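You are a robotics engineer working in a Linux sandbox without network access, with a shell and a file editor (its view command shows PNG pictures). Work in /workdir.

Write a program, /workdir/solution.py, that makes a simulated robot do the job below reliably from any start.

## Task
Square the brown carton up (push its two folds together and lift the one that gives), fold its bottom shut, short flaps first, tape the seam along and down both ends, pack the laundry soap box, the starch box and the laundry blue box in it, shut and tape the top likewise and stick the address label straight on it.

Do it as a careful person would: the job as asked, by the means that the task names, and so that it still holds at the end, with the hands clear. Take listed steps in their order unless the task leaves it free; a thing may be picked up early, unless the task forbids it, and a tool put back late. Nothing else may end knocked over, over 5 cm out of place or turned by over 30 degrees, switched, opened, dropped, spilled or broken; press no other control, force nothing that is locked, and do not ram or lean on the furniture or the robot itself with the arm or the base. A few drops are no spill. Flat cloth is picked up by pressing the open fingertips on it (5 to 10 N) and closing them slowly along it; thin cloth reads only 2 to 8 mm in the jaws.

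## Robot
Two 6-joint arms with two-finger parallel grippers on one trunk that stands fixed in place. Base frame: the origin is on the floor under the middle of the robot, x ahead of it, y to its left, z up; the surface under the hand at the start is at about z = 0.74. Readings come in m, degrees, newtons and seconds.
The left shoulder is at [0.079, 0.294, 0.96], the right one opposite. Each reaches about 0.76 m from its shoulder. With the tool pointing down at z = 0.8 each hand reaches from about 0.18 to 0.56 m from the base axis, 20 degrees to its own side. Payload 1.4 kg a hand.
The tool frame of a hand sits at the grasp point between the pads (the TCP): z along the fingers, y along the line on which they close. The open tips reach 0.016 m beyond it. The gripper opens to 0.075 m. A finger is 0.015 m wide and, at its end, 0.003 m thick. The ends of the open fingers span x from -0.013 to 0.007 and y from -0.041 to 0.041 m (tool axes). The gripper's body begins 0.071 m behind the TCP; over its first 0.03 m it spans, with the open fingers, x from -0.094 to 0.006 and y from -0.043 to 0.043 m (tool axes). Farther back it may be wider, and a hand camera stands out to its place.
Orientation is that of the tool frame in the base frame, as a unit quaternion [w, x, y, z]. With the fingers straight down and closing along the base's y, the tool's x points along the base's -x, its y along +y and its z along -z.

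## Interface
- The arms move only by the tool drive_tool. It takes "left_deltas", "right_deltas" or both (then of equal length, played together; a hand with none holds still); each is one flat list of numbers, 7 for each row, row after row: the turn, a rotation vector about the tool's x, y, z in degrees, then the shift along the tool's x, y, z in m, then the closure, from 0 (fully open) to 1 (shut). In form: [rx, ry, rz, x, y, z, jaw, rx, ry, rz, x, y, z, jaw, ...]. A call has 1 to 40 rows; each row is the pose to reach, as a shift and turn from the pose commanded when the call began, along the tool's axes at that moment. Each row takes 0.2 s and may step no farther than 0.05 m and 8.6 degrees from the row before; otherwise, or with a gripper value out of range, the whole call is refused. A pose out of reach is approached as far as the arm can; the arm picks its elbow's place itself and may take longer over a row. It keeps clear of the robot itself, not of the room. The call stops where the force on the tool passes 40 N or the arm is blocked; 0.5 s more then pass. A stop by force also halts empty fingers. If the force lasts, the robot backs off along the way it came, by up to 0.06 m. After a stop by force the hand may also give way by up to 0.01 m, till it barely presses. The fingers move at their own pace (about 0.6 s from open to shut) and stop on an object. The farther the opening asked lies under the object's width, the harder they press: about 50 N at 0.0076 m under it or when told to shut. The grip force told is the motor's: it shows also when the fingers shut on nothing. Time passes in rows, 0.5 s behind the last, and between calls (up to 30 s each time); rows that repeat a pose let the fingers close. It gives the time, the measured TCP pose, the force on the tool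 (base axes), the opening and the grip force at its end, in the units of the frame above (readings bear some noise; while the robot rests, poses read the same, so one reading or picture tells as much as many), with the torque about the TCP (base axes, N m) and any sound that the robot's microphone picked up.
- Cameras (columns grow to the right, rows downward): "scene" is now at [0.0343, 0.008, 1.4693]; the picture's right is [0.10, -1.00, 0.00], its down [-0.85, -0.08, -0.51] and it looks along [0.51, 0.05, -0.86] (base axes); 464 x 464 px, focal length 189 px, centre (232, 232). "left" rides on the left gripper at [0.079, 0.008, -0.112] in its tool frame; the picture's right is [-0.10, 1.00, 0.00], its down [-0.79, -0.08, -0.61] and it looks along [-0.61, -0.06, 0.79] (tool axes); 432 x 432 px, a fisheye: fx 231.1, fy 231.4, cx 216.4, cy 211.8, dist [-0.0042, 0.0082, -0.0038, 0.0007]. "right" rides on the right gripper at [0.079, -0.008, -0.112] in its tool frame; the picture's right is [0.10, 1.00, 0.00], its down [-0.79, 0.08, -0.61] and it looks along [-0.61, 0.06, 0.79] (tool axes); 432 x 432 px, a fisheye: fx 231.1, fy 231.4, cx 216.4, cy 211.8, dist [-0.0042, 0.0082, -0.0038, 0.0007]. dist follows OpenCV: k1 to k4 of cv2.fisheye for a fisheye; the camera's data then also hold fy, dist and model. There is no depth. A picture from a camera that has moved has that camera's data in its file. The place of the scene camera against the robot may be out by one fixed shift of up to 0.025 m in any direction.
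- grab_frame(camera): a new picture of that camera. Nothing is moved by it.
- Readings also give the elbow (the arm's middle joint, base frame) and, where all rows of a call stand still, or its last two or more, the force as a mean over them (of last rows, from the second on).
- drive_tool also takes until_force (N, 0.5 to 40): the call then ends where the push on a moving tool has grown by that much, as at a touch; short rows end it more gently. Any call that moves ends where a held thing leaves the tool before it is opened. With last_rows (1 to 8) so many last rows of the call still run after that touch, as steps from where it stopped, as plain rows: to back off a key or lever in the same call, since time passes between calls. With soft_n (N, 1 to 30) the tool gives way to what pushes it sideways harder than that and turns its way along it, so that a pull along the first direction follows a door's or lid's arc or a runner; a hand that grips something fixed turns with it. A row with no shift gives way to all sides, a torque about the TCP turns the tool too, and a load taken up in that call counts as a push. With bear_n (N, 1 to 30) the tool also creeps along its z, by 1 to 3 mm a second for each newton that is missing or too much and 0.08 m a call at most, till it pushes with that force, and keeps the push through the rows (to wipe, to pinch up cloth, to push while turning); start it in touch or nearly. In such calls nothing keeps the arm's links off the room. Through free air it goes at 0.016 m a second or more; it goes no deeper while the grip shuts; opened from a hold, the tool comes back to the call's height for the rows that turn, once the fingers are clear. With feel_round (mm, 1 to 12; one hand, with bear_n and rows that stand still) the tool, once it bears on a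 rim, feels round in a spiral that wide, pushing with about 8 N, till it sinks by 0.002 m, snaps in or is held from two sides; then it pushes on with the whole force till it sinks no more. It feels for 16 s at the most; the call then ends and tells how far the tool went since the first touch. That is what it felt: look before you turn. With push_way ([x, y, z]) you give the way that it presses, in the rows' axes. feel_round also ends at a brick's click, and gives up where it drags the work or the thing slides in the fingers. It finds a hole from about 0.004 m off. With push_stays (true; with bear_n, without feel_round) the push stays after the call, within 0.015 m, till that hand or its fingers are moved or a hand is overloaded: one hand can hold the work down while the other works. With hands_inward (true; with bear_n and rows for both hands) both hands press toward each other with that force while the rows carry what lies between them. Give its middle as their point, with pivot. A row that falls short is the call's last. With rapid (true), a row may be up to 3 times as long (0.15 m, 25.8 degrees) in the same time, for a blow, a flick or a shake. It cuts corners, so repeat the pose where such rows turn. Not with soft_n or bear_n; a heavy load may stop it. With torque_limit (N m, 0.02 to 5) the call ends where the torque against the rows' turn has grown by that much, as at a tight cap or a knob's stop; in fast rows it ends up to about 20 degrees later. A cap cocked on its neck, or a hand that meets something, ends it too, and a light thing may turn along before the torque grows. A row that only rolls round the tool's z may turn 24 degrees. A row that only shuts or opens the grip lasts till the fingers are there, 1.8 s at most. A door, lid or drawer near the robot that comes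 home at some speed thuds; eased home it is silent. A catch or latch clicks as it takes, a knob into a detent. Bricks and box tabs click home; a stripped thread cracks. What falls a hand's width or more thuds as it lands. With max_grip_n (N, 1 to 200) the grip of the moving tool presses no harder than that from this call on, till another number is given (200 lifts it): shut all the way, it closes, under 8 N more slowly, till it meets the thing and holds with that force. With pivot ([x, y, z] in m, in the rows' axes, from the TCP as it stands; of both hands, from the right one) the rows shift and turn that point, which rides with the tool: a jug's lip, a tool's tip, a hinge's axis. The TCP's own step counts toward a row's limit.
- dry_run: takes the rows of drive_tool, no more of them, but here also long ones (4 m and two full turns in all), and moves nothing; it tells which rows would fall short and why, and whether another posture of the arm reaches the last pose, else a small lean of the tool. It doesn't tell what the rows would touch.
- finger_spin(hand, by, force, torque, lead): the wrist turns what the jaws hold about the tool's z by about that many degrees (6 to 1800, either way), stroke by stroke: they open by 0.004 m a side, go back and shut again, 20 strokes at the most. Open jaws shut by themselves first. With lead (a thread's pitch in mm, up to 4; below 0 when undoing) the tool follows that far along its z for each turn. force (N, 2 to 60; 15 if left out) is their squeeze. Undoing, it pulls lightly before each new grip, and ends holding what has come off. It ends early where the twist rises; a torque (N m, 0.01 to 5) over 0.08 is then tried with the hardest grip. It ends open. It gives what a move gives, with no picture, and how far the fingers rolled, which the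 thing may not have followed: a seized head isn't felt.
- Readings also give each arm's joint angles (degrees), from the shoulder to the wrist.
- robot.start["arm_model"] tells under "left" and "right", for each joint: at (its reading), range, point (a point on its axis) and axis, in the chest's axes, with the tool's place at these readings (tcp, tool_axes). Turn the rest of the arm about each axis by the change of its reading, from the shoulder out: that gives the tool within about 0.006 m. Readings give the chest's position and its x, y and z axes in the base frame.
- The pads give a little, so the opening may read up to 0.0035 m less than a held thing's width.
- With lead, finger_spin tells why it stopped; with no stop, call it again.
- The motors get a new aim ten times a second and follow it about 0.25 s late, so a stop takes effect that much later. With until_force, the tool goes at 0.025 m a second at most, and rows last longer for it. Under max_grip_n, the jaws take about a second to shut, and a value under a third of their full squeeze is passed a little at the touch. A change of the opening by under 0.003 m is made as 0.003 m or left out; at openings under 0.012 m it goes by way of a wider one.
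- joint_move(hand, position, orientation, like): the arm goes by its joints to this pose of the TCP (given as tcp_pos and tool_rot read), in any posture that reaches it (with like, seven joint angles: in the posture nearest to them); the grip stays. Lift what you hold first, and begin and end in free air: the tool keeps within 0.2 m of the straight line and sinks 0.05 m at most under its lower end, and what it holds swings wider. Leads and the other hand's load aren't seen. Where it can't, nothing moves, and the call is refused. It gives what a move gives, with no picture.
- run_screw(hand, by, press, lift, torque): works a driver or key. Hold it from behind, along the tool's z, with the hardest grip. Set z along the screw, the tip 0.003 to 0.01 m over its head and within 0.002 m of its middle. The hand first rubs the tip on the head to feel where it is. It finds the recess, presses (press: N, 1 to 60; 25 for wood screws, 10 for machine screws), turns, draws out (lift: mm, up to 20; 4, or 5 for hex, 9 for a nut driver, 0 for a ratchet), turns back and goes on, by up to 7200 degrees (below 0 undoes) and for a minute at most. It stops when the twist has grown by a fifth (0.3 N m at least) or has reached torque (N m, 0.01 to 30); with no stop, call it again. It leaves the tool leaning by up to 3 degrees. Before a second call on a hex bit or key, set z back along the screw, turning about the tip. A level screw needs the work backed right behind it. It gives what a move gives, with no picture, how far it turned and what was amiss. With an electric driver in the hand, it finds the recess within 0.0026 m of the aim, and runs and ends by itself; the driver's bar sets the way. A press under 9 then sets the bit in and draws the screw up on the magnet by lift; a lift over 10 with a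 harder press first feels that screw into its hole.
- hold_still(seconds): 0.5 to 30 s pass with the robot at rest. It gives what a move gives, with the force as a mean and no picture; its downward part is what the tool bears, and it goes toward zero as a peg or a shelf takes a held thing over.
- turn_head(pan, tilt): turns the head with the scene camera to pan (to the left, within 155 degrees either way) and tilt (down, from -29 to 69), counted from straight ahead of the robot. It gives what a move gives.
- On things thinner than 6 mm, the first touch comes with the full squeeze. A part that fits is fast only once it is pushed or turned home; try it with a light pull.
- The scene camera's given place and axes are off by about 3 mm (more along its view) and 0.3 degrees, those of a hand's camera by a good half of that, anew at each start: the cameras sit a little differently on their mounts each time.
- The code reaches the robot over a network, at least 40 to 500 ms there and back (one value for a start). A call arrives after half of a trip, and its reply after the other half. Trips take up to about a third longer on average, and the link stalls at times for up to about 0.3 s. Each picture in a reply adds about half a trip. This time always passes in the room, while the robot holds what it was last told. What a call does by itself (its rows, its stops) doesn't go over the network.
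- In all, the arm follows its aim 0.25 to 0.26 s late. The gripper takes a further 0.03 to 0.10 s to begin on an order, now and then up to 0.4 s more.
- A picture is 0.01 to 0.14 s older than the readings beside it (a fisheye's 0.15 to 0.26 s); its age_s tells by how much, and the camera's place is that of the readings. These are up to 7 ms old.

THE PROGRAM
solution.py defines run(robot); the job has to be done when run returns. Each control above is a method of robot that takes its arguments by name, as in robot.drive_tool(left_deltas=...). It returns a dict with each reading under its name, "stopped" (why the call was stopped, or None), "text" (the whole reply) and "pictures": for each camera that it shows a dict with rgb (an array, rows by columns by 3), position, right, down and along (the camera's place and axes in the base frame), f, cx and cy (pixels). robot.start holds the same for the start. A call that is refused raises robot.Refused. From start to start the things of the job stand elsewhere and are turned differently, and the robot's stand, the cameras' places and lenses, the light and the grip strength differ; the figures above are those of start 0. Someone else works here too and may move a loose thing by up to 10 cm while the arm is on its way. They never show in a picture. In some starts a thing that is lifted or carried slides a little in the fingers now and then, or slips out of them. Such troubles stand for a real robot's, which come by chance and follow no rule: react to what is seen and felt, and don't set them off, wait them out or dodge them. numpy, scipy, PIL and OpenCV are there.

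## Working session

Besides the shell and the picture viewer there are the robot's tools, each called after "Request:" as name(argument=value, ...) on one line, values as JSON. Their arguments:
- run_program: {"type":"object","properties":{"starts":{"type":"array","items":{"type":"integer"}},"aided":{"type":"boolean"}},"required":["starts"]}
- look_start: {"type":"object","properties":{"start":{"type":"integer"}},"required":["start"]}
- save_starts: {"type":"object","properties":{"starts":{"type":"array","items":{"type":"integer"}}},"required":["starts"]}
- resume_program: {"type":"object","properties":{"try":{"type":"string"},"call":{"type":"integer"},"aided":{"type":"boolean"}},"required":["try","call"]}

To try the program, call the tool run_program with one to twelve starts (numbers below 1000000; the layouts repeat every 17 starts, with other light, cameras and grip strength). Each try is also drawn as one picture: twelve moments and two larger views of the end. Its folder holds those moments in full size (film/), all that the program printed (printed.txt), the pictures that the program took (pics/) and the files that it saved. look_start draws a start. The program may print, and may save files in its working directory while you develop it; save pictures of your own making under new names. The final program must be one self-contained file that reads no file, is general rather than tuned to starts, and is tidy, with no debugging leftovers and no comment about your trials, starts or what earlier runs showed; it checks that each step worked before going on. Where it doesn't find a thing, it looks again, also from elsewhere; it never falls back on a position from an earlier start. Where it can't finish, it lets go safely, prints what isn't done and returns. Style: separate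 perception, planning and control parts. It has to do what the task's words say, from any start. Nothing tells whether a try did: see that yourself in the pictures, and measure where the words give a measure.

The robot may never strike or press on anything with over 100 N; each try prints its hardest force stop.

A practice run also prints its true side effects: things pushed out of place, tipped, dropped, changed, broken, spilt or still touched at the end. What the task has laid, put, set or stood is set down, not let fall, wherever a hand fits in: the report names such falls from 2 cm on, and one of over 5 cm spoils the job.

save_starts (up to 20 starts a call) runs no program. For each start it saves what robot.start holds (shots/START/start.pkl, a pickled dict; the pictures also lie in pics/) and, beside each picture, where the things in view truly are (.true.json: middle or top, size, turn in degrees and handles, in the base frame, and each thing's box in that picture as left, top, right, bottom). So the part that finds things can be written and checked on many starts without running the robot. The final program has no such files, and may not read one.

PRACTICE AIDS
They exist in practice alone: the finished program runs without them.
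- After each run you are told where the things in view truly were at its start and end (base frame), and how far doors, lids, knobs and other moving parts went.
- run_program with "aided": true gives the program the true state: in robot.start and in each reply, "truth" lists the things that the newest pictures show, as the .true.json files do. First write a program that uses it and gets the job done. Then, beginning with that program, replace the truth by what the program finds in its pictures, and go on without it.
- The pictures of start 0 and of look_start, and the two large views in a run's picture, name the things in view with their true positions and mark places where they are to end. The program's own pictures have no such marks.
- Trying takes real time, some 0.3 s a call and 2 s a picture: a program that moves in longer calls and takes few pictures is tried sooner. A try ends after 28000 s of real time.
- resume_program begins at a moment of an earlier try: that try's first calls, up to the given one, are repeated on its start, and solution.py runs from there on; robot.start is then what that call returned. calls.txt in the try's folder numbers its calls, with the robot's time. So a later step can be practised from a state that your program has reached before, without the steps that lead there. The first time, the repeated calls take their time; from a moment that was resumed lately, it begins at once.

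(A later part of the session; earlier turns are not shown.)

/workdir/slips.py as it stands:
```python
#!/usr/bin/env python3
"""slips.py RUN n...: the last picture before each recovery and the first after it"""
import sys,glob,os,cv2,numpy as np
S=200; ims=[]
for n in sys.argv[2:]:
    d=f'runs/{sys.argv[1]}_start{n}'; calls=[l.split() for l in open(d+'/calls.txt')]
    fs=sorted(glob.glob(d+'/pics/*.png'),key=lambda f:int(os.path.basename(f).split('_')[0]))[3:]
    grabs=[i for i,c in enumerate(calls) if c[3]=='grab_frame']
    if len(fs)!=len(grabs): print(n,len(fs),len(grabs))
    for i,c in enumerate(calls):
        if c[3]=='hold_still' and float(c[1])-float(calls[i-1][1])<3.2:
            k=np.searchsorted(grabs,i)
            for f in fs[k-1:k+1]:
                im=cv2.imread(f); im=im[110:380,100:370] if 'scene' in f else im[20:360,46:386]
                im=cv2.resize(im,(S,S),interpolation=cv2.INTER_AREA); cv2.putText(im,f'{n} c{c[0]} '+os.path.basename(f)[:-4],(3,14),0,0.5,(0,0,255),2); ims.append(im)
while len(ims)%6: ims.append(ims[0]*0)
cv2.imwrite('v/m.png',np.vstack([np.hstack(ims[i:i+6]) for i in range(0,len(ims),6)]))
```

View /workdir/v/m.png

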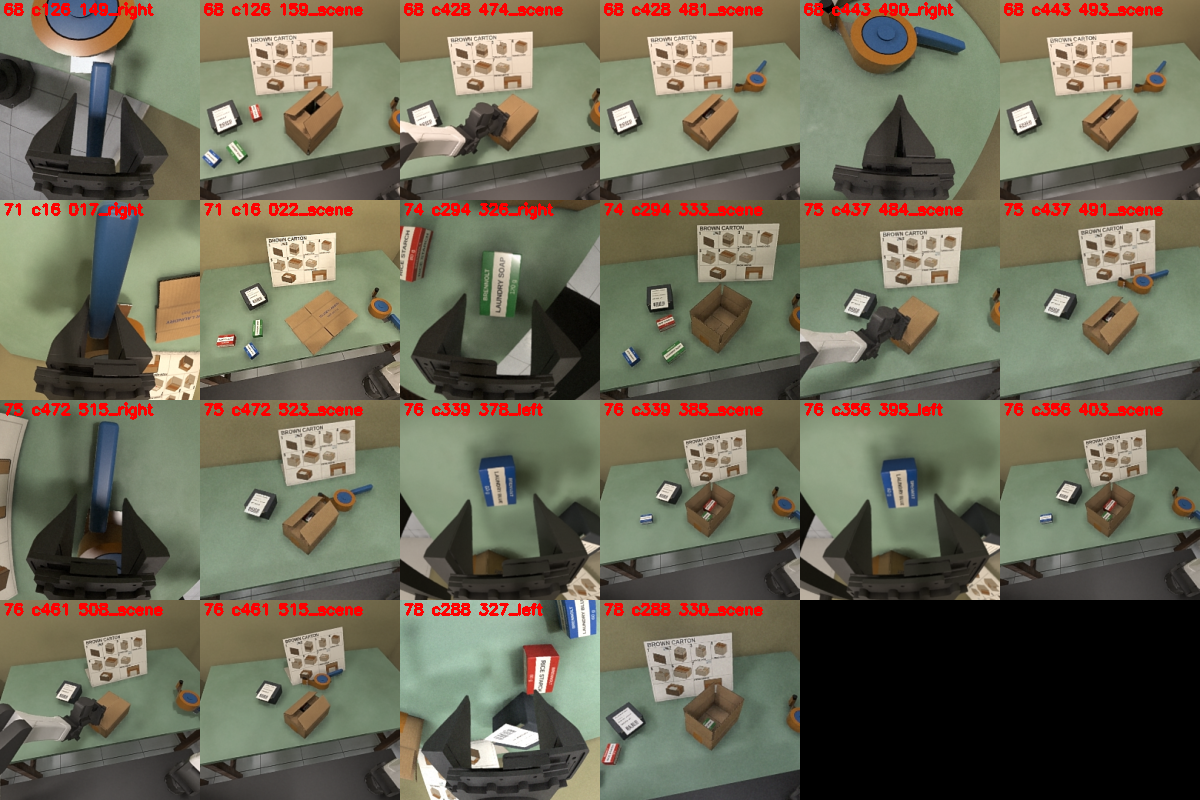

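Request:
run_program(starts=[80,81,82,83,84,85,86,87,88,89,90,91], aided=false)

```text
start 80: the program ran to its end; ended at 1203 s after 607 calls; force stops 0; side effects: none; picture: runs/111_start80/film.png
truly, at the start (base frame, m): laundry soap box middle [0.326, 0.03, 0.755], turned -90.0 degrees; brown carton inside top [0.428, -0.18, 0.813], turned -90.0 degrees; starch box middle [0.353, 0.202, 0.758], turned 81.0 degrees; laundry blue box middle [0.465, 0.214, 0.757], turned -158.0 degrees; address label middle [0.58, 0.06, 0.815], turned -90.0 degrees; brown carton front bottom flap middle [0.386, -0.18, 0.742], turned to 0.0 degrees (shut 90.0, open 0.0); brown carton left bottom flap middle [0.39, -0.15, 0.748], turned to 0.0 degrees (shut 90.0, open 0.0); brown carton back bottom flap middle [0.386, -0.32, 0.751], turned to 0.0 degrees (shut 90.0, open 0.0); brown carton left wall middle [0.47, -0.15, 0.748], turned to 2.0 degrees (shut 90.0, open 0.0); brown carton back wall middle [0.47, -0.32, 0.751], turned to 178.0 degrees (shut 90.0, open 0.0); label feeder middle [0.606, 0.06, 0.777], turned -90.0 degrees; brown carton left top flap middle [0.55, -0.15, 0.748], turned to 0.0 degrees (shut 90.0, open 0.0); brown carton front top flap middle [0.554, -0.18, 0.742], turned to 0.0 degrees (shut 90.0, open 0.0); brown carton back top flap middle [0.554, -0.32, 0.751], turned to 0.0 degrees (shut 90.0, open 0.0); blue tape gun middle [0.488, -0.553, 0.769], turned 5.0 degrees
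truly, at the end (base frame, m): brown carton middle [0.484, -0.123, 0.79], turned -54.0 degrees; brown carton inside top [0.426, -0.166, 0.748], turned -54.0 degrees; address label middle [0.444, -0.152, 0.84], turned -144.0 degrees; brown carton back wall middle [0.37, -0.212, 0.79], turned to 91.6 degrees (shut 90.0, open 0.0)
truly, parts that move: brown carton front bottom flap turns from 90 (shut) to 0 (open) degrees: 0 at the start, -1.5 to 90.4 on the way, 90 at the end; brown carton left bottom flap turns from 90 (shut) to 0 (open) degrees: 0 at the start, 0 to 142.4 on the way, 89.7 at the end; brown carton back bottom flap turns from 90 (shut) to 0 (open) degrees: 0 at the start, -17.9 to 90.4 on the way, 90 at the end; brown carton left wall turns from 90 (shut) to 0 (open) degrees: 2 at the start, 2 to 135 on the way, 88.4 at the end; brown carton back wall turns from 90 (shut) to 0 (open) degrees: 178 at the start, 45 to 178 on the way, 91.6 at the end; brown carton left top flap turns from 90 (shut) to 0 (open) degrees: 0 at the start, 0 to 133.1 on the way, 90 at the end; brown carton front top flap turns from 90 (shut) to 0 (open) degrees: 0 at the start, -21.6 to 90.4 on the way, 90.3 at the end; brown carton back top flap turns from 90 (shut) to 0 (open) degrees: 0 at the start, -0.4 to 90.4 on the way, 90 at the end
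Mishap: the carton is not where it should be
Mishap: the laundry soap box has been moved
The label covers 106% of its size on the carton and is 0.0 degrees off straight.
The carton is packed, taped and labelled.

start 81: the program ran to its end; ended at 1244 s after 659 calls; force stops 0; side effects: none; picture: runs/111_start81/film.png
truly, at the start (base frame, m): brown carton middle [0.493, -0.137, 0.742], turned -77.0 degrees; laundry soap box middle [0.449, 0.066, 0.755], turned 2.0 degrees; brown carton inside top [0.452, -0.147, 0.813], turned -77.0 degrees; starch box middle [0.368, 0.193, 0.758], turned 167.0 degrees; laundry blue box middle [0.5, 0.289, 0.757], turned -77.0 degrees; address label middle [0.566, 0.174, 0.815], turned -89.0 degrees; brown carton left bottom flap middle [0.408, -0.126, 0.748], turned to 0.0 degrees (shut 90.0, open 0.0); brown carton front bottom flap middle [0.411, -0.157, 0.742], turned to 0.0 degrees (shut 90.0, open 0.0); brown carton left wall middle [0.486, -0.108, 0.748], turned to 2.0 degrees (shut 90.0, open 0.0); brown carton back bottom flap middle [0.444, -0.293, 0.751], turned to 0.0 degrees (shut 90.0, open 0.0); brown carton left top flap middle [0.564, -0.089, 0.748], turned to 0.0 degrees (shut 90.0, open 0.0); brown carton front top flap middle [0.574, -0.118, 0.742], turned to 0.0 degrees (shut 90.0, open 0.0); brown carton back wall middle [0.525, -0.273, 0.751], turned to 178.0 degrees (shut 90.0, open 0.0)
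truly, at the end (base frame, m): brown carton middle [0.474, -0.099, 0.79], turned -57.0 degrees; brown carton inside top [0.414, -0.138, 0.748], turned -57.0 degrees; address label middle [0.431, -0.129, 0.84], turned -148.0 degrees; blue tape gun middle [0.49, -0.51, 0.769], turned 5.0 degrees
truly, parts that move: brown carton left bottom flap turns from 90 (shut) to 0 (open) degrees: 0 at the start, 0 to 143.7 on the way, 89.7 at the end; brown carton front bottom flap turns from 90 (shut) to 0 (open) degrees: 0 at the start, -1.5 to 90.4 on the way, 90 at the end; brown carton left wall turns from 90 (shut) to 0 (open) degrees: 2 at the start, 2 to 135 on the way, 87.2 at the end; brown carton back bottom flap turns from 90 (shut) to 0 (open) degrees: 0 at the start, -17.2 to 90.4 on the way, 90 at the end; brown carton left top flap turns from 90 (shut) to 0 (open) degrees: 0 at the start, 0 to 131.4 on the way, 90 at the end; brown carton front top flap turns from 90 (shut) to 0 (open) degrees: 0 at the start, -21.8 to 90.4 on the way, 90.3 at the end; brown carton back wall turns from 90 (shut) to 0 (open) degrees: 178 at the start, 45 to 178 on the way, 92.8 at the end; brown carton back top flap turns from 90 (shut) to 0 (open) degrees: 0 at the start, -1.5 to 90.4 on the way, 90.1 at the end
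Mishap: the carton doesn't open
Mishap: a move was stopped in row 5 (right hand): the held thing left the tool; the commanded pose is now the measured one
Mishap: the laundry blue box is not where it should be
The label covers 104% of its size on the carton and is 0.0 degrees off straight.
The carton is packed, taped and labelled.

start 82: the program ran to its end; ended at 537 s after 251 calls; force stops 0; side effects: none; picture: runs/111_start82/film.png
truly, at the start (base frame, m): brown carton middle [0.337, -0.164, 0.742], turned -75.0 degrees; laundry soap box middle [0.468, 0.249, 0.755], turned -4.0 degrees; brown carton inside top [0.296, -0.175, 0.813], turned -75.0 degrees; starch box middle [0.333, 0.058, 0.758], turned 55.0 degrees; laundry blue box middle [0.322, 0.25, 0.757], turned -122.0 degrees; address label middle [0.505, 0.065, 0.815], turned -85.0 degrees; brown carton left wall middle [0.329, -0.135, 0.748], turned to 2.0 degrees (shut 90.0, open 0.0); brown carton left bottom flap middle [0.252, -0.156, 0.748], turned to 0.0 degrees (shut 90.0, open 0.0); brown carton front bottom flap middle [0.256, -0.186, 0.742], turned to 0.0 degrees (shut 90.0, open 0.0); brown carton left top flap middle [0.406, -0.114, 0.748], turned to 0.0 degrees (shut 90.0, open 0.0); brown carton front top flap middle [0.418, -0.142, 0.742], turned to 0.0 degrees (shut 90.0, open 0.0); label feeder middle [0.531, 0.067, 0.777], turned -85.0 degrees; brown carton back wall middle [0.373, -0.299, 0.751], turned to 178.0 degrees (shut 90.0, open 0.0); brown carton back bottom flap middle [0.292, -0.321, 0.751], turned to 0.0 degrees (shut 90.0, open 0.0); brown carton back top flap middle [0.454, -0.278, 0.751], turned to 0.0 degrees (shut 90.0, open 0.0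)
truly, at the end (base frame, m): brown carton middle [0.36, -0.19, 0.859], turned -56.0 degrees; laundry soap box middle [0.468, 0.249, 0.755], turned -4.0 degrees; brown carton inside top [0.42, -0.15, 0.901], turned -56.0 degrees; starch box middle [0.333, 0.058, 0.758], turned 55.0 degrees; laundry blue box middle [0.322, 0.25, 0.757], turned -122.0 degrees; address label middle [0.505, 0.065, 0.815], turned -85.0 degrees; blue tape gun middle [0.438, -0.499, 0.769], turned 5.0 degrees; brown carton front bottom flap middle [0.383, -0.174, 0.929], turned to 51.8 degrees (shut 90.0, open 0.0)
truly, parts that move: brown carton left wall turns from 90 (shut) to 0 (open) degrees: 2 at the start, 2 to 135 on the way, 87.2 at the end; brown carton left bottom flap turns from 90 (shut) to 0 (open) degrees: 0 at the start, 0 to 141.6 on the way, 88.7 at the end; brown carton front bottom flap turns from 90 (shut) to 0 (open) degrees: 0 at the start, -1.5 to 90.3 on the way, 51.8 at the end; brown carton left top flap turns from 90 (shut) to 0 (open) degrees: 0 at the start, 0 to 0 on the way, -0 at the end; brown carton front top flap turns from 90 (shut) to 0 (open) degrees: 0 at the start, -0.9 to 1.4 on the way, -0.3 at the end; brown carton back wall turns from 90 (shut) to 0 (open) degrees: 178 at the start, 45 to 178 on the way, 92.8 at the end; brown carton back bottom flap turns from 90 (shut) to 0 (open) degrees: 0 at the start, -20 to 90.4 on the way, 53.1 at the end; brown carton back top flap turns from 90 (shut) to 0 (open) degrees: 0 at the start, 0 to 2.5 on the way, 1.8 at the end
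Mishap: a move was stopped in row 12 (right hand): the held thing left the tool; the commanded pose is now the measured one
Mishap: the tape gun is not where it should be
Mishap: a move was stopped in row 3 (right hand): the arm was blocked; the commanded pose is now the measured one
Mishap: a move was stopped in row 4 (right hand): the arm was blocked; the commanded pose is now the measured one
Mishap: a move was stopped in row 4 (right hand): the arm was blocked; the commanded pose is now the measured one
Mishap: a move was stopped in row 5 (right hand): the arm was blocked; the commanded pose is now the measured one
Mishap: a move was stopped in row 6 (right hand): the held thing left the tool; the commanded pose is now the measured one
Could not tape the bottom: a move was stopped in row 6 (right hand): the held thing left the tool; the commanded pose is now the measured one.
Mishap: the tape gun is out of sight
Not done: tape the bottom; lay the carton over; stand the carton top up; pack the laundry soap box; pack the starch box; pack the laundry blue box; fold a short flap of the top; fold a short flap of the top; fold the long flaps of the top; tape the top; take the label; stick the label on; press the label down; put the tape gun back.

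start 83: the program ran to its end; ended at 1271 s after 674 calls; force stops 1, the hardest at 40 N; side effects: none; picture: runs/111_start83/film.png
truly, at the start (base frame, m): laundry soap box middle [0.426, -0.081, 0.755], turned 23.0 degrees; brown carton inside top [0.489, -0.224, 0.813], turned -125.0 degrees; starch box middle [0.534, 0.229, 0.758], turned 71.0 degrees; laundry blue box middle [0.406, 0.125, 0.757], turned -14.0 degrees; address label middle [0.58, 0.085, 0.815], turned -99.0 degrees; brown carton back bottom flap middle [0.375, -0.316, 0.751], turned to 0.0 degrees (shut 90.0, open 0.0); brown carton right bottom flap middle [0.361, -0.343, 0.744], turned to -0.0 degrees (shut 90.0, open 0.0); brown carton back wall middle [0.444, -0.363, 0.751], turned to 178.0 degrees (shut 90.0, open 0.0); brown carton front bottom flap middle [0.454, -0.201, 0.742], turned to 0.0 degrees (shut 90.0, open 0.0); brown carton left bottom flap middle [0.475, -0.178, 0.748], turned to 0.0 degrees (shut 90.0, open 0.0); brown carton left wall middle [0.54, -0.223, 0.748], turned to 2.0 degrees (shut 90.0, open 0.0); brown carton back top flap middle [0.513, -0.411, 0.751], turned to 0.0 degrees (shut 90.0, open 0.0); brown carton front top flap middle [0.592, -0.296, 0.742], turned to 0.0 degrees (shut 90.0, open 0.0); brown carton left top flap middle [0.606, -0.269, 0.748], turned to 0.0 degrees (shut 90.0, open 0.0); blue tape gun middle [0.538, -0.553, 0.769], turned 5.0 degrees
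truly, at the end (base frame, m): brown carton middle [0.408, -0.18, 0.79], turned 128.0 degrees; brown carton inside top [0.465, -0.136, 0.748], turned 128.0 degrees; address label middle [0.444, -0.149, 0.84], turned -142.0 degrees
truly, parts that move: brown carton back bottom flap turns from 90 (shut) to 0 (open) degrees: 0 at the start, -18.6 to 90.4 on the way, 90 at the end; brown carton right bottom flap turns from 90 (shut) to 0 (open) degrees: -0 at the start, -1.5 to 146.6 on the way, 89.7 at the end; brown carton back wall turns from 90 (shut) to 0 (open) degrees: 178 at the start, 45 to 178 on the way, 92.8 at the end; brown carton front bottom flap turns from 90 (shut) to 0 (open) degrees: 0 at the start, -1.4 to 90.4 on the way, 90 at the end; brown carton left bottom flap turns from 90 (shut) to 0 (open) degrees: 0 at the start, 0 to 146.6 on the way, 89.7 at the end; brown carton left wall turns from 90 (shut) to 0 (open) degrees: 2 at the start, 2 to 135 on the way, 87.2 at the end; brown carton back top flap turns from 90 (shut) to 0 (open) degrees: 0 at the start, -17.5 to 90.4 on the way, 90.2 at the end; brown carton front top flap turns from 90 (shut) to 0 (open) degrees: 0 at the start, -0.4 to 90.4 on the way, 90.3 at the end
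Mishap: the laundry soap box has been moved
Mishap: a move was stopped in row 6 (right hand): the held thing left the tool; the commanded pose is now the measured one
Mishap: a move was stopped in row 10 (left hand): the force on the tool passed its limit at 40 N (the readings are from after the stop); the commanded pose is now the measured one
Mishap: a move was stopped in row 6 (right hand): the held thing left the tool; the commanded pose is now the measured one
Mishap: a move was stopped in row 6 (right hand): the held thing left the tool; the commanded pose is now the measured one
The label covers 105% of its size on the carton and is 0.0 degrees off straight.
The carton is packed, taped and labelled.

start 84: the program ran to its end; ended at 1024 s after 557 calls; force stops 0; side effects: none; picture: runs/111_start84/film.png
truly, at the start (base frame, m): brown carton middle [0.504, -0.197, 0.742], turned -83.0 degrees; laundry soap box middle [0.443, 0.046, 0.755], turned 3.0 degrees; brown carton inside top [0.462, -0.202, 0.813], turned -83.0 degrees; starch box middle [0.579, -0.018, 0.758], turned 142.0 degrees; laundry blue box middle [0.678, 0.075, 0.757], turned 169.0 degrees; address label middle [0.7, -0.056, 0.815], turned -102.0 degrees; brown carton left bottom flap middle [0.421, -0.177, 0.748], turned to 0.0 degrees (shut 90.0, open 0.0); brown carton front bottom flap middle [0.421, -0.208, 0.742], turned to 0.0 degrees (shut 90.0, open 0.0); brown carton back bottom flap middle [0.438, -0.346, 0.751], turned to 0.0 degrees (shut 90.0, open 0.0); brown carton left wall middle [0.5, -0.167, 0.748], turned to 2.0 degrees (shut 90.0, open 0.0); brown carton back wall middle [0.522, -0.336, 0.751], turned to 178.0 degrees (shut 90.0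, open 0.0); brown carton left top flap middle [0.58, -0.157, 0.748], turned to 0.0 degrees (shut 90.0, open 0.0); brown carton front top flap middle [0.587, -0.187, 0.742], turned to 0.0 degrees (shut 90.0, open 0.0); brown carton back top flap middle [0.605, -0.325, 0.751], turned to 0.0 degrees (shut 90.0, open 0.0)
truly, at the end (base frame, m): brown carton middle [0.553, -0.105, 0.79], turned -50.0 degrees; brown carton inside top [0.499, -0.151, 0.748], turned -50.0 degrees; address label middle [0.517, -0.137, 0.84], turned -141.0 degrees
truly, parts that move: brown carton left bottom flap turns from 90 (shut) to 0 (open) degrees: 0 at the start, 0 to 142.1 on the way, 89.7 at the end; brown carton front bottom flap turns from 90 (shut) to 0 (open) degrees: 0 at the start, -1.5 to 90.4 on the way, 90 at the end; brown carton back bottom flap turns from 90 (shut) to 0 (open) degrees: 0 at the start, -18.3 to 90.3 on the way, 90 at the end; brown carton left wall turns from 90 (shut) to 0 (open) degrees: 2 at the start, 2 to 135 on the way, 87.3 at the end; brown carton back wall turns from 90 (shut) to 0 (open) degrees: 178 at the start, 45 to 178 on the way, 92.7 at the end; brown carton left top flap turns from 90 (shut) to 0 (open) degrees: 0 at the start, 0 to 135.8 on the way, 90 at the end; brown carton front top flap turns from 90 (shut) to 0 (open) degrees: 0 at the start, -15.4 to 90.4 on the way, 90.3 at the end; brown carton back top flap turns from 90 (shut) to 0 (open) degrees: 0 at the start, -0.4 to 90.4 on the way, 90.1 at the end
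Mishap: a move was stopped in row 5 (right hand): the held thing left the tool; the commanded pose is now the measured one
The label covers 103% of its size on the carton and is 1.1 degrees off straight.
The carton is packed, taped and labelled.

start 85: the program ran to its end; ended at 1104 s after 588 calls; force stops 0; side effects: none; picture: runs/111_start85/film.png
truly, at the start (base frame, m): brown carton middle [0.445, -0.089, 0.742], turned -88.0 degrees; laundry soap box middle [0.358, 0.17, 0.755], turned -145.0 degrees; brown carton inside top [0.403, -0.09, 0.813], turned -88.0 degrees; starch box middle [0.535, 0.088, 0.758], turned -168.0 degrees; laundry blue box middle [0.346, 0.267, 0.757], turned 44.0 degrees; address label middle [0.499, 0.216, 0.815], turned -71.0 degrees; brown carton front bottom flap middle [0.361, -0.092, 0.742], turned to 0.0 degrees (shut 90.0, open 0.0); brown carton left bottom flap middle [0.364, -0.061, 0.748], turned to 0.0 degrees (shut 90.0, open 0.0); brown carton back bottom flap middle [0.366, -0.231, 0.751], turned to 0.0 degrees (shut 90.0, open 0.0); brown carton left wall middle [0.444, -0.059, 0.748], turned to 2.0 degrees (shut 90.0, open 0.0); brown carton back wall middle [0.45, -0.228, 0.751], turned to 178.0 degrees (shut 90.0, open 0.0); brown carton left top flap middle [0.524, -0.056, 0.748], turned to 0.0 degrees (shut 90.0, open 0.0); brown carton front top flap middle [0.529, -0.086, 0.742], turned to 0.0 degrees (shut 90.0, open 0.0); brown carton back top flap middle [0.534, -0.225, 0.751], turned to 0.0 degrees (shut 90.0, open 0.0); blue tape gun middle [0.488, -0.453, 0.769], turned 5.0 degrees; label feeder middle [0.523, 0.225, 0.777], turned -71.0 degrees
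truly, at the end (base frame, m): brown carton middle [0.484, -0.101, 0.79], turned -57.0 degrees; brown carton inside top [0.424, -0.14, 0.748], turned -57.0 degrees; address label middle [0.442, -0.13, 0.84], turned -148.0 degrees; blue tape gun middle [0.491, -0.457, 0.769], turned 5.0 degrees
truly, parts that move: brown carton front bottom flap turns from 90 (shut) to 0 (open) degrees: 0 at the start, -1.5 to 90.4 on the way, 90 at the end; brown carton left bottom flap turns from 90 (shut) to 0 (open) degrees: 0 at the start, 0 to 143.7 on the way, 89.7 at the end; brown carton back bottom flap turns from 90 (shut) to 0 (open) degrees: 0 at the start, -18.3 to 90.4 on the way, 90 at the end; brown carton left wall turns from 90 (shut) to 0 (open) degrees: 2 at the start, 2 to 135 on the way, 89 at the end; brown carton back wall turns from 90 (shut) to 0 (open) degrees: 178 at the start, 45 to 178 on the way, 91 at the end; brown carton left top flap turns from 90 (shut) to 0 (open) degrees: 0 at the start, 0 to 132.7 on the way, 90 at the end; brown carton front top flap turns from 90 (shut) to 0 (open) degrees: 0 at the start, -21.2 to 90.3 on the way, 90.3 at the end; brown carton back top flap turns from 90 (shut) to 0 (open) degrees: 0 at the start, -0.3 to 90.4 on the way, 90.1 at the end
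Mishap: a move was stopped in row 5 (right hand): the held thing left the tool; the commanded pose is now the measured one
Mishap: the laundry soap box is not where it should be
The label covers 108% of its size on the carton and is 1.0 degrees off straight.
The carton is packed, taped and labelled.

start 86: the program ran to its end; ended at 955 s after 555 calls; force stops 0; side effects: none; picture: runs/111_start86/film.png
truly, at the start (base frame, m): laundry soap box middle [0.372, 0.26, 0.755], turned -2.0 degrees; brown carton inside top [0.504, -0.099, 0.813], turned -122.0 degrees; starch box middle [0.349, -0.026, 0.758], turned 9.0 degrees; laundry blue box middle [0.431, 0.166, 0.757], turned -160.0 degrees; address label middle [0.57, 0.128, 0.815], turned -57.0 degrees; brown carton back bottom flap middle [0.394, -0.195, 0.751], turned to 0.0 degrees (shut 90.0, open 0.0); brown carton right bottom flap middle [0.381, -0.223, 0.744], turned to -0.0 degrees (shut 90.0, open 0.0); brown carton front bottom flap middle [0.469, -0.077, 0.742], turned to 0.0 degrees (shut 90.0, open 0.0); brown carton left bottom flap middle [0.488, -0.054, 0.748], turned to 0.0 degrees (shut 90.0, open 0.0); brown carton back wall middle [0.465, -0.24, 0.751], turned to 178.0 degrees (shut 90.0, open 0.0); brown carton left wall middle [0.556, -0.096, 0.748], turned to 2.0 degrees (shut 90.0, open 0.0); label feeder middle [0.592, 0.142, 0.777], turned -57.0 degrees; brown carton back top flap middle [0.536, -0.285, 0.751], turned to 0.0 degrees (shut 90.0, open 0.0); brown carton left top flap middle [0.623, -0.139, 0.748], turned to 0.0 degrees (shut 90.0, open 0.0); blue tape gun middle [0.489, -0.453, 0.769], turned 5.0 degrees
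truly, at the end (base frame, m): brown carton middle [0.362, -0.218, 0.79], turned 126.0 degrees; brown carton inside top [0.42, -0.176, 0.748], turned 126.0 degrees; address label middle [0.402, -0.192, 0.84], turned -145.0 degrees
truly, parts that move: brown carton back bottom flap turns from 90 (shut) to 0 (open) degrees: 0 at the start, -18.4 to 90.4 on the way, 90 at the end; brown carton right bottom flap turns from 90 (shut) to 0 (open) degrees: -0 at the start, -1.5 to 142.9 on the way, 89.7 at the end; brown carton front bottom flap turns from 90 (shut) to 0 (open) degrees: 0 at the start, -1.5 to 90.3 on the way, 90 at the end; brown carton left bottom flap turns from 90 (shut) to 0 (open) degrees: 0 at the start, 0 to 142 on the way, 89.7 at the end; brown carton back wall turns from 90 (shut) to 0 (open) degrees: 178 at the start, 45 to 178 on the way, 92.8 at the end; brown carton left wall turns from 90 (shut) to 0 (open) degrees: 2 at the start, 2 to 135 on the way, 87.2 at the end; brown carton back top flap turns from 90 (shut) to 0 (open) degrees: 0 at the start, -20 to 90.4 on the way, 90.2 at the end; brown carton left top flap turns from 90 (shut) to 0 (open) degrees: 0 at the start, -0.3 to 127.1 on the way, 89.9 at the end
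The label covers 103% of its size on the carton and is 0.6 degrees off straight.
The carton is packed, taped and labelled.

start 87: the program ran to its end; ended at 1044 s after 550 calls; force stops 0; side effects: none; picture: runs/111_start87/film.png
truly, at the start (base frame, m): brown carton middle [0.452, -0.294, 0.742], turned -93.0 degrees; laundry soap box middle [0.445, 0.152, 0.755], turned 131.0 degrees; brown carton inside top [0.41, -0.292, 0.813], turned -93.0 degrees; starch box middle [0.403, -0.06, 0.758], turned -54.0 degrees; laundry blue box middle [0.668, 0.045, 0.757], turned 52.0 degrees; address label middle [0.546, -0.097, 0.815], turned -78.0 degrees; brown carton left bottom flap middle [0.374, -0.26, 0.748], turned to 0.0 degrees (shut 90.0, open 0.0); brown carton front bottom flap middle [0.368, -0.29, 0.742], turned to 0.0 degrees (shut 90.0, open 0.0); brown carton left wall middle [0.454, -0.263, 0.748], turned to 2.0 degrees (shut 90.0, open 0.0); brown carton back bottom flap middle [0.362, -0.429, 0.751], turned to 0.0 degrees (shut 90.0, open 0.0); brown carton back wall middle [0.445, -0.433, 0.751], turned to 178.0 degrees (shut 90.0, open 0.0); brown carton left top flap middle [0.533, -0.267, 0.748], turned to 0.0 degrees (shut 90.0, open 0.0); brown carton front top flap middle [0.536, -0.298, 0.742], turned to 0.0 degrees (shut 90.0, open 0.0); brown carton back top flap middle [0.529, -0.437, 0.751], turned to 0.0 degrees (shut 90.0, open 0.0); label feeder middle [0.571, -0.091, 0.777], turned -78.0 degrees
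truly, at the end (base frame, m): brown carton middle [0.492, -0.204, 0.79], turned -54.0 degrees; address label middle [0.461, -0.225, 0.84], turned -140.0 degrees; brown carton back wall middle [0.379, -0.293, 0.79], turned to 92.8 degrees (shut 90.0, open 0.0); brown carton back top flap middle [0.408, -0.272, 0.838], turned to 90.0 degrees (shut 90.0, open 0.0); brown carton right top flap middle [0.473, -0.303, 0.834], turned to 89.9 degrees (shut 90.0, open 0.0)
truly, parts that move: brown carton left bottom flap turns from 90 (shut) to 0 (open) degrees: 0 at the start, 0 to 141.6 on the way, 89.7 at the end; brown carton front bottom flap turns from 90 (shut) to 0 (open) degrees: 0 at the start, -1.5 to 90.3 on the way, 90 at the end; brown carton left wall turns from 90 (shut) to 0 (open) degrees: 2 at the start, 2 to 135 on the way, 87.2 at the end; brown carton back bottom flap turns from 90 (shut) to 0 (open) degrees: 0 at the start, -17.6 to 90.4 on the way, 90 at the end; brown carton back wall turns from 90 (shut) to 0 (open) degrees: 178 at the start, 45 to 178 on the way, 92.8 at the end; brown carton left top flap turns from 90 (shut) to 0 (open) degrees: 0 at the start, 0 to 131.4 on the way, 89.9 at the end; brown carton front top flap turns from 90 (shut) to 0 (open) degrees: 0 at the start, -15.6 to 90.4 on the way, 90.3 at the end; brown carton back top flap turns from 90 (shut) to 0 (open) degrees: 0 at the start, 0 to 90.3 on the way, 90 at the end
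The label covers 95% of its size on the carton and is 4.4 degrees off straight.
The carton is packed, taped and labelled.

start 88: the program ran to its end; ended at 1033 s after 597 calls; force stops 0; side effects: none; picture: runs/111_start88/film.png
truly, at the start (base frame, m): brown carton middle [0.382, -0.169, 0.742], turned -62.0 degrees; laundry soap box middle [0.408, 0.114, 0.755], turned -2.0 degrees; brown carton inside top [0.345, -0.189, 0.813], turned -62.0 degrees; starch box middle [0.368, 0.264, 0.758], turned 86.0 degrees; laundry blue box middle [0.298, 0.144, 0.757], turned -147.0 degrees; address label middle [0.58, 0.116, 0.815], turned -66.0 degrees; brown carton left bottom flap middle [0.297, -0.181, 0.748], turned to 0.0 degrees (shut 90.0, open 0.0); brown carton front bottom flap middle [0.308, -0.209, 0.742], turned to 0.0 degrees (shut 90.0, open 0.0); brown carton left wall middle [0.367, -0.143, 0.748], turned to 2.0 degrees (shut 90.0, open 0.0); brown carton left top flap middle [0.438, -0.105, 0.748], turned to 0.0 degrees (shut 90.0, open 0.0); brown carton front top flap middle [0.456, -0.13, 0.742], turned to 0.0 degrees (shut 90.0, open 0.0); brown carton back bottom flap middle [0.374, -0.332, 0.751], turned to 0.0 degrees (shut 90.0, open 0.0); brown carton back wall middle [0.448, -0.293, 0.751], turned to 178.0 degrees (shut 90.0, open 0.0); label feeder middle [0.603, 0.127, 0.777], turned -66.0 degrees; brown carton back top flap middle [0.522, -0.253, 0.751], turned to 0.0 degrees (shut 90.0, open 0.0); blue tape gun middle [0.438, -0.503, 0.769], turned 5.0 degrees
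truly, at the end (base frame, m): brown carton middle [0.452, -0.092, 0.79], turned -54.0 degrees; brown carton inside top [0.394, -0.135, 0.748], turned -54.0 degrees; address label middle [0.412, -0.124, 0.84], turned -145.0 degrees; blue tape gun middle [0.44, -0.507, 0.769], turned 6.0 degrees; brown carton back wall middle [0.339, -0.181, 0.79], turned to 91.8 degrees (shut 90.0, open 0.0)
truly, parts that move: brown carton left bottom flap turns from 90 (shut) to 0 (open) degrees: 0 at the start, 0 to 139.4 on the way, 89.7 at the end; brown carton front bottom flap turns from 90 (shut) to 0 (open) degrees: 0 at the start, -1.5 to 90.4 on the way, 90 at the end; brown carton left wall turns from 90 (shut) to 0 (open) degrees: 2 at the start, 2 to 135 on the way, 88.2 at the end; brown carton left top flap turns from 90 (shut) to 0 (open) degrees: 0 at the start, 0 to 129.4 on the way, 90 at the end; brown carton front top flap turns from 90 (shut) to 0 (open) degrees: 0 at the start, -21.4 to 90.3 on the way, 90.3 at the end; brown carton back bottom flap turns from 90 (shut) to 0 (open) degrees: 0 at the start, -17.2 to 90.4 on the way, 90 at the end; brown carton back wall turns from 90 (shut) to 0 (open) degrees: 178 at the start, 45 to 178 on the way, 91.8 at the end; brown carton back top flap turns from 90 (shut) to 0 (open) degrees: 0 at the start, -0.3 to 90.4 on the way, 90.1 at the end
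Mishap: a move was stopped in row 11 (right hand): the held thing left the tool; the commanded pose is now the measured one
The label covers 104% of its size on the carton and is 0.8 degrees off straight.
The carton is packed, taped and labelled.

start 89: the program ran to its end; ended at 1422 s after 655 calls; force stops 0; side effects: none; picture: runs/111_start89/film.png
truly, at the start (base frame, m): brown carton middle [0.47, -0.187, 0.742], turned -85.0 degrees; laundry soap box middle [0.387, 0.256, 0.755], turned -7.0 degrees; brown carton inside top [0.428, -0.191, 0.813], turned -85.0 degrees; starch box middle [0.484, 0.056, 0.758], turned 106.0 degrees; laundry blue box middle [0.477, -0.032, 0.757], turned 16.0 degrees; address label middle [0.588, 0.15, 0.815], turned -97.0 degrees; brown carton left bottom flap middle [0.388, -0.165, 0.748], turned to 0.0 degrees (shut 90.0, open 0.0); brown carton front bottom flap middle [0.387, -0.195, 0.742], turned to 0.0 degrees (shut 90.0, open 0.0); brown carton left wall middle [0.467, -0.157, 0.748], turned to 2.0 degrees (shut 90.0, open 0.0); brown carton back bottom flap middle [0.4, -0.334, 0.751], turned to 0.0 degrees (shut 90.0, open 0.0); brown carton left top flap middle [0.547, -0.149, 0.748], turned to 0.0 degrees (shut 90.0, open 0.0); brown carton back wall middle [0.484, -0.326, 0.751], turned to 178.0 degrees (shut 90.0, open 0.0); brown carton front top flap middle [0.554, -0.179, 0.742], turned to 0.0 degrees (shut 90.0, open 0.0); brown carton back top flap middle [0.567, -0.318, 0.751], turned to 0.0 degrees (shut 90.0, open 0.0); label feeder middle [0.614, 0.147, 0.777], turned -97.0 degrees; blue tape gun middle [0.488, -0.503, 0.769], turned 5.0 degrees
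truly, at the end (base frame, m): brown carton middle [0.466, -0.091, 0.79], turned -52.0 degrees; brown carton inside top [0.409, -0.136, 0.748], turned -52.0 degrees; address label middle [0.429, -0.122, 0.84], turned -142.0 degrees
truly, parts that move: brown carton left bottom flap turns from 90 (shut) to 0 (open) degrees: 0 at the start, 0 to 142.8 on the way, 89.7 at the end; brown carton front bottom flap turns from 90 (shut) to 0 (open) degrees: 0 at the start, -1.5 to 90.4 on the way, 90 at the end; brown carton left wall turns from 90 (shut) to 0 (open) degrees: 2 at the start, 2 to 135 on the way, 87.2 at the end; brown carton back bottom flap turns from 90 (shut) to 0 (open) degrees: 0 at the start, -17 to 90.4 on the way, 90 at the end; brown carton left top flap turns from 90 (shut) to 0 (open) degrees: 0 at the start, 0 to 134 on the way, 90 at the end; brown carton back wall turns from 90 (shut) to 0 (open) degrees: 178 at the start, 45 to 178 on the way, 92.8 at the end; brown carton front top flap turns from 90 (shut) to 0 (open) degrees: 0 at the start, -19.1 to 90.3 on the way, 90.3 at the end; brown carton back top flap turns from 90 (shut) to 0 (open) degrees: 0 at the start, -0.8 to 90.4 on the way, 90 at the end
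Mishap: a move was stopped in row 25 (right hand): the held thing left the tool; the commanded pose is now the measured one
Mishap: something is in the way of the right hand
The label covers 105% of its size on the carton and is 0.6 degrees off straight.
The carton is packed, taped and labelled.

start 90: the program ran to its end; ended at 1220 s after 618 calls; force stops 0; side effects: none; picture: runs/111_start90/film.png
truly, at the start (base frame, m): brown carton middle [0.431, -0.103, 0.742], turned -56.0 degrees; laundry soap box middle [0.341, 0.11, 0.755], turned -89.0 degrees; brown carton inside top [0.396, -0.127, 0.813], turned -56.0 degrees; starch box middle [0.489, 0.152, 0.758], turned 89.0 degrees; laundry blue box middle [0.408, 0.132, 0.757], turned -81.0 degrees; address label middle [0.597, 0.08, 0.815], turned -90.0 degrees; brown carton left bottom flap middle [0.347, -0.123, 0.748], turned to 0.0 degrees (shut 90.0, open 0.0); brown carton front bottom flap middle [0.361, -0.15, 0.742], turned to 0.0 degrees (shut 90.0, open 0.0); brown carton back bottom flap middle [0.438, -0.266, 0.751], turned to 0.0 degrees (shut 90.0, open 0.0); brown carton left wall middle [0.414, -0.078, 0.748], turned to 2.0 degrees (shut 90.0, open 0.0); brown carton back wall middle [0.508, -0.22, 0.751], turned to 178.0 degrees (shut 90.0, open 0.0); brown carton left top flap middle [0.481, -0.034, 0.748], turned to 0.0 degrees (shut 90.0, open 0.0); brown carton front top flap middle [0.5, -0.057, 0.742], turned to 0.0 degrees (shut 90.0, open 0.0); brown carton back top flap middle [0.578, -0.173, 0.751], turned to 0.0 degrees (shut 90.0, open 0.0); label feeder middle [0.623, 0.08, 0.777], turned -90.0 degrees; blue tape gun middle [0.488, -0.503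, 0.769], turned 5.0 degrees
truly, at the end (base frame, m): brown carton middle [0.497, -0.121, 0.79], turned -53.0 degrees; brown carton inside top [0.439, -0.164, 0.748], turned -53.0 degrees; address label middle [0.458, -0.152, 0.84], turned -143.0 degrees; brown carton back wall middle [0.386, -0.212, 0.79], turned to 92.8 degrees (shut 90.0, open 0.0); blue tape gun middle [0.485, -0.497, 0.769], turned 5.0 degrees
truly, parts that move: brown carton left bottom flap turns from 90 (shut) to 0 (open) degrees: 0 at the start, 0 to 140.9 on the way, 89.7 at the end; brown carton front bottom flap turns from 90 (shut) to 0 (open) degrees: 0 at the start, -1.3 to 90.4 on the way, 90 at the end; brown carton back bottom flap turns from 90 (shut) to 0 (open) degrees: 0 at the start, -38.3 to 90.4 on the way, 90 at the end; brown carton left wall turns from 90 (shut) to 0 (open) degrees: 2 at the start, 2 to 126.8 on the way, 87.2 at the end; brown carton back wall turns from 90 (shut) to 0 (open) degrees: 178 at the start, 53.2 to 178 on the way, 92.8 at the end; brown carton left top flap turns from 90 (shut) to 0 (open) degrees: 0 at the start, 0 to 134.1 on the way, 90 at the end; brown carton front top flap turns from 90 (shut) to 0 (open) degrees: 0 at the start, -21.5 to 90.4 on the way, 90.3 at the end; brown carton back top flap turns from 90 (shut) to 0 (open) degrees: 0 at the start, -0.7 to 90.3 on the way, 90 at the end
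Mishap: a move was stopped in row 7 (right hand): the held thing left the tool; the commanded pose is now the measured one
Mishap: a move was stopped in row 5 (right hand): the held thing left the tool; the commanded pose is now the measured one
Mishap: a move was stopped in row 6 (right hand): the held thing left the tool; the commanded pose is now the measured one
The label covers 103% of its size on the carton and is 0.0 degrees off straight.
The carton is packed, taped and labelled.

start 91: the program ran to its end; ended at 1032 s after 556 calls; force stops 0; side effects: none; picture: runs/111_start91/film.png
truly, at the start (base frame, m): laundry soap box middle [0.31, -0.007, 0.755], turned -36.0 degrees; brown carton inside top [0.486, -0.144, 0.813], turned -125.0 degrees; starch box middle [0.46, 0.056, 0.758], turned -74.0 degrees; laundry blue box middle [0.33, 0.202, 0.757], turned 34.0 degrees; address label middle [0.566, 0.073, 0.815], turned -90.0 degrees; brown carton back bottom flap middle [0.372, -0.235, 0.751], turned to 0.0 degrees (shut 90.0, open 0.0); brown carton right bottom flap middle [0.358, -0.262, 0.744], turned to -0.0 degrees (shut 90.0, open 0.0); brown carton back wall middle [0.441, -0.283, 0.751], turned to 178.0 degrees (shut 90.0, open 0.0); brown carton front bottom flap middle [0.452, -0.12, 0.742], turned to 0.0 degrees (shut 90.0, open 0.0); brown carton left bottom flap middle [0.472, -0.098, 0.748], turned to 0.0 degrees (shut 90.0, open 0.0); brown carton back top flap middle [0.51, -0.331, 0.751], turned to 0.0 degrees (shut 90.0, open 0.0); brown carton left wall middle [0.538, -0.143, 0.748], turned to 2.0 degrees (shut 90.0, open 0.0); label feeder middle [0.592, 0.073, 0.777], turned -90.0 degrees; brown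 carton front top flap middle [0.589, -0.216, 0.742], turned to 0.0 degrees (shut 90.0, open 0.0); brown carton left top flap middle [0.603, -0.189, 0.748], turned to 0.0 degrees (shut 90.0, open 0.0); blue tape gun middle [0.438, -0.553, 0.769], turned 5.0 degrees
truly, at the end (base frame, m): brown carton middle [0.336, -0.209, 0.79], turned 125.0 degrees; brown carton inside top [0.395, -0.168, 0.748], turned 125.0 degrees; address label middle [0.375, -0.185, 0.841], turned -146.0 degrees; blue tape gun middle [0.434, -0.552, 0.769], turned 5.0 degrees; brown carton front top flap middle [0.365, -0.189, 0.838], turned to 90.2 degrees (shut 90.0, open 0.0)
truly, parts that move: brown carton back bottom flap turns from 90 (shut) to 0 (open) degrees: 0 at the start, -18 to 90.4 on the way, 90 at the end; brown carton right bottom flap turns from 90 (shut) to 0 (open) degrees: -0 at the start, -1.5 to 138.4 on the way, 89.7 at the end; brown carton back wall turns from 90 (shut) to 0 (open) degrees: 178 at the start, 45 to 178 on the way, 92.8 at the end; brown carton front bottom flap turns from 90 (shut) to 0 (open) degrees: 0 at the start, -1.4 to 90.4 on the way, 90 at the end; brown carton left bottom flap turns from 90 (shut) to 0 (open) degrees: 0 at the start, 0 to 139.7 on the way, 89.7 at the end; brown carton back top flap turns from 90 (shut) to 0 (open) degrees: 0 at the start, -21.1 to 90.3 on the way, 90.2 at the end; brown carton left wall turns from 90 (shut) to 0 (open) degrees: 2 at the start, 2 to 135 on the way, 87.2 at the end; brown carton front top flap turns from 90 (shut) to 0 (open) degrees: 0 at the start, -0.4 to 90.4 on the way, 90.2 at the end
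The label covers 104% of its size on the carton and is 0.7 degrees off straight.
The carton is packed, taped and labelled.
```

```bash
cd /workdir; cmp solution.py old/clean_110.py && echo same; python3 slips.py 111 82 83; awk '{printf "%s:%d:%s ", $1,$2,substr($4,1,2)}' <(sed -n 135,251p runs/111_start82/calls.txt); echo; ls runs/111_start82/pics/*.png | xargs -n1 basename | sed 's/.png//' | awk -F_ '$1>=160{printf "%s%s ", $1, substr($2,1,1)}'
```

```text
same
135:307:dr 136:307:gr 137:311:dr 138:313:ho 139:317:dr 140:318:jo 141:323:dr 142:326:dr 143:327:gr 144:328:tu 145:329:gr 146:331:tu 147:336:dr 148:337:gr 149:342:dr 150:342:gr 151:344:dr 152:353:dr 153:355:dr 154:358:dr 155:361:dr 156:361:gr 157:366:dr 158:366:gr 159:368:dr 160:373:dr 161:376:dr 162:378:dr 163:379:gr 164:382:dr 165:383:gr 166:384:dr 167:385:gr 168:386:dr 169:388:dr 170:390:dr 171:392:dr 172:392:gr 173:397:dr 174:397:gr 175:399:dr 176:404:dr 177:405:dr 178:407:dr 179:407:gr 180:414:dr 181:415:gr 182:416:dr 183:417:gr 184:418:dr 185:420:dr 186:421:dr 187:423:dr 188:424:gr 189:426:dr 190:428:dr 191:430:dr 192:431:dr 193:433:dr 194:434:dr 195:435:dr 196:435:gr 197:436:gr 198:439:ho 199:445:dr 200:446:jo 201:448:dr 202:449:dr 203:451:ho 204:453:dr 205:456:dr 206:458:jo 207:459:dr 208:461:jo 209:462:dr 210:464:dr 211:466:ho 212:468:dr 213:469:jo 214:471:dr 215:473:dr 216:474:ho 217:476:dr 218:478:jo 219:479:dr 220:481:dr 221:483:ho 222:485:dr 223:486:jo 224:488:dr 225:490:dr 226:493:dr 227:495:ho 228:496:gr 229:497:tu 230:498:gr 231:500:tu 232:504:dr 233:504:gr 234:509:dr 235:511:dr 236:512:gr 237:514:dr 238:514:gr 239:516:dr 240:517:dr 241:518:dr 242:520:dr 243:521:gr 244:523:dr 245:524:gr 246:526:dr 247:530:dr 248:531:dr 249:533:dr 250:533:gr 251:536:dr 
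160l 166s 174s 176s 179r 181r 188s 190r 195s 197r 199r 204r 206r 212r 214r 216r 222r 230r 231r 265s 267s 270r 273r 275r 280r 282r 288r 
```

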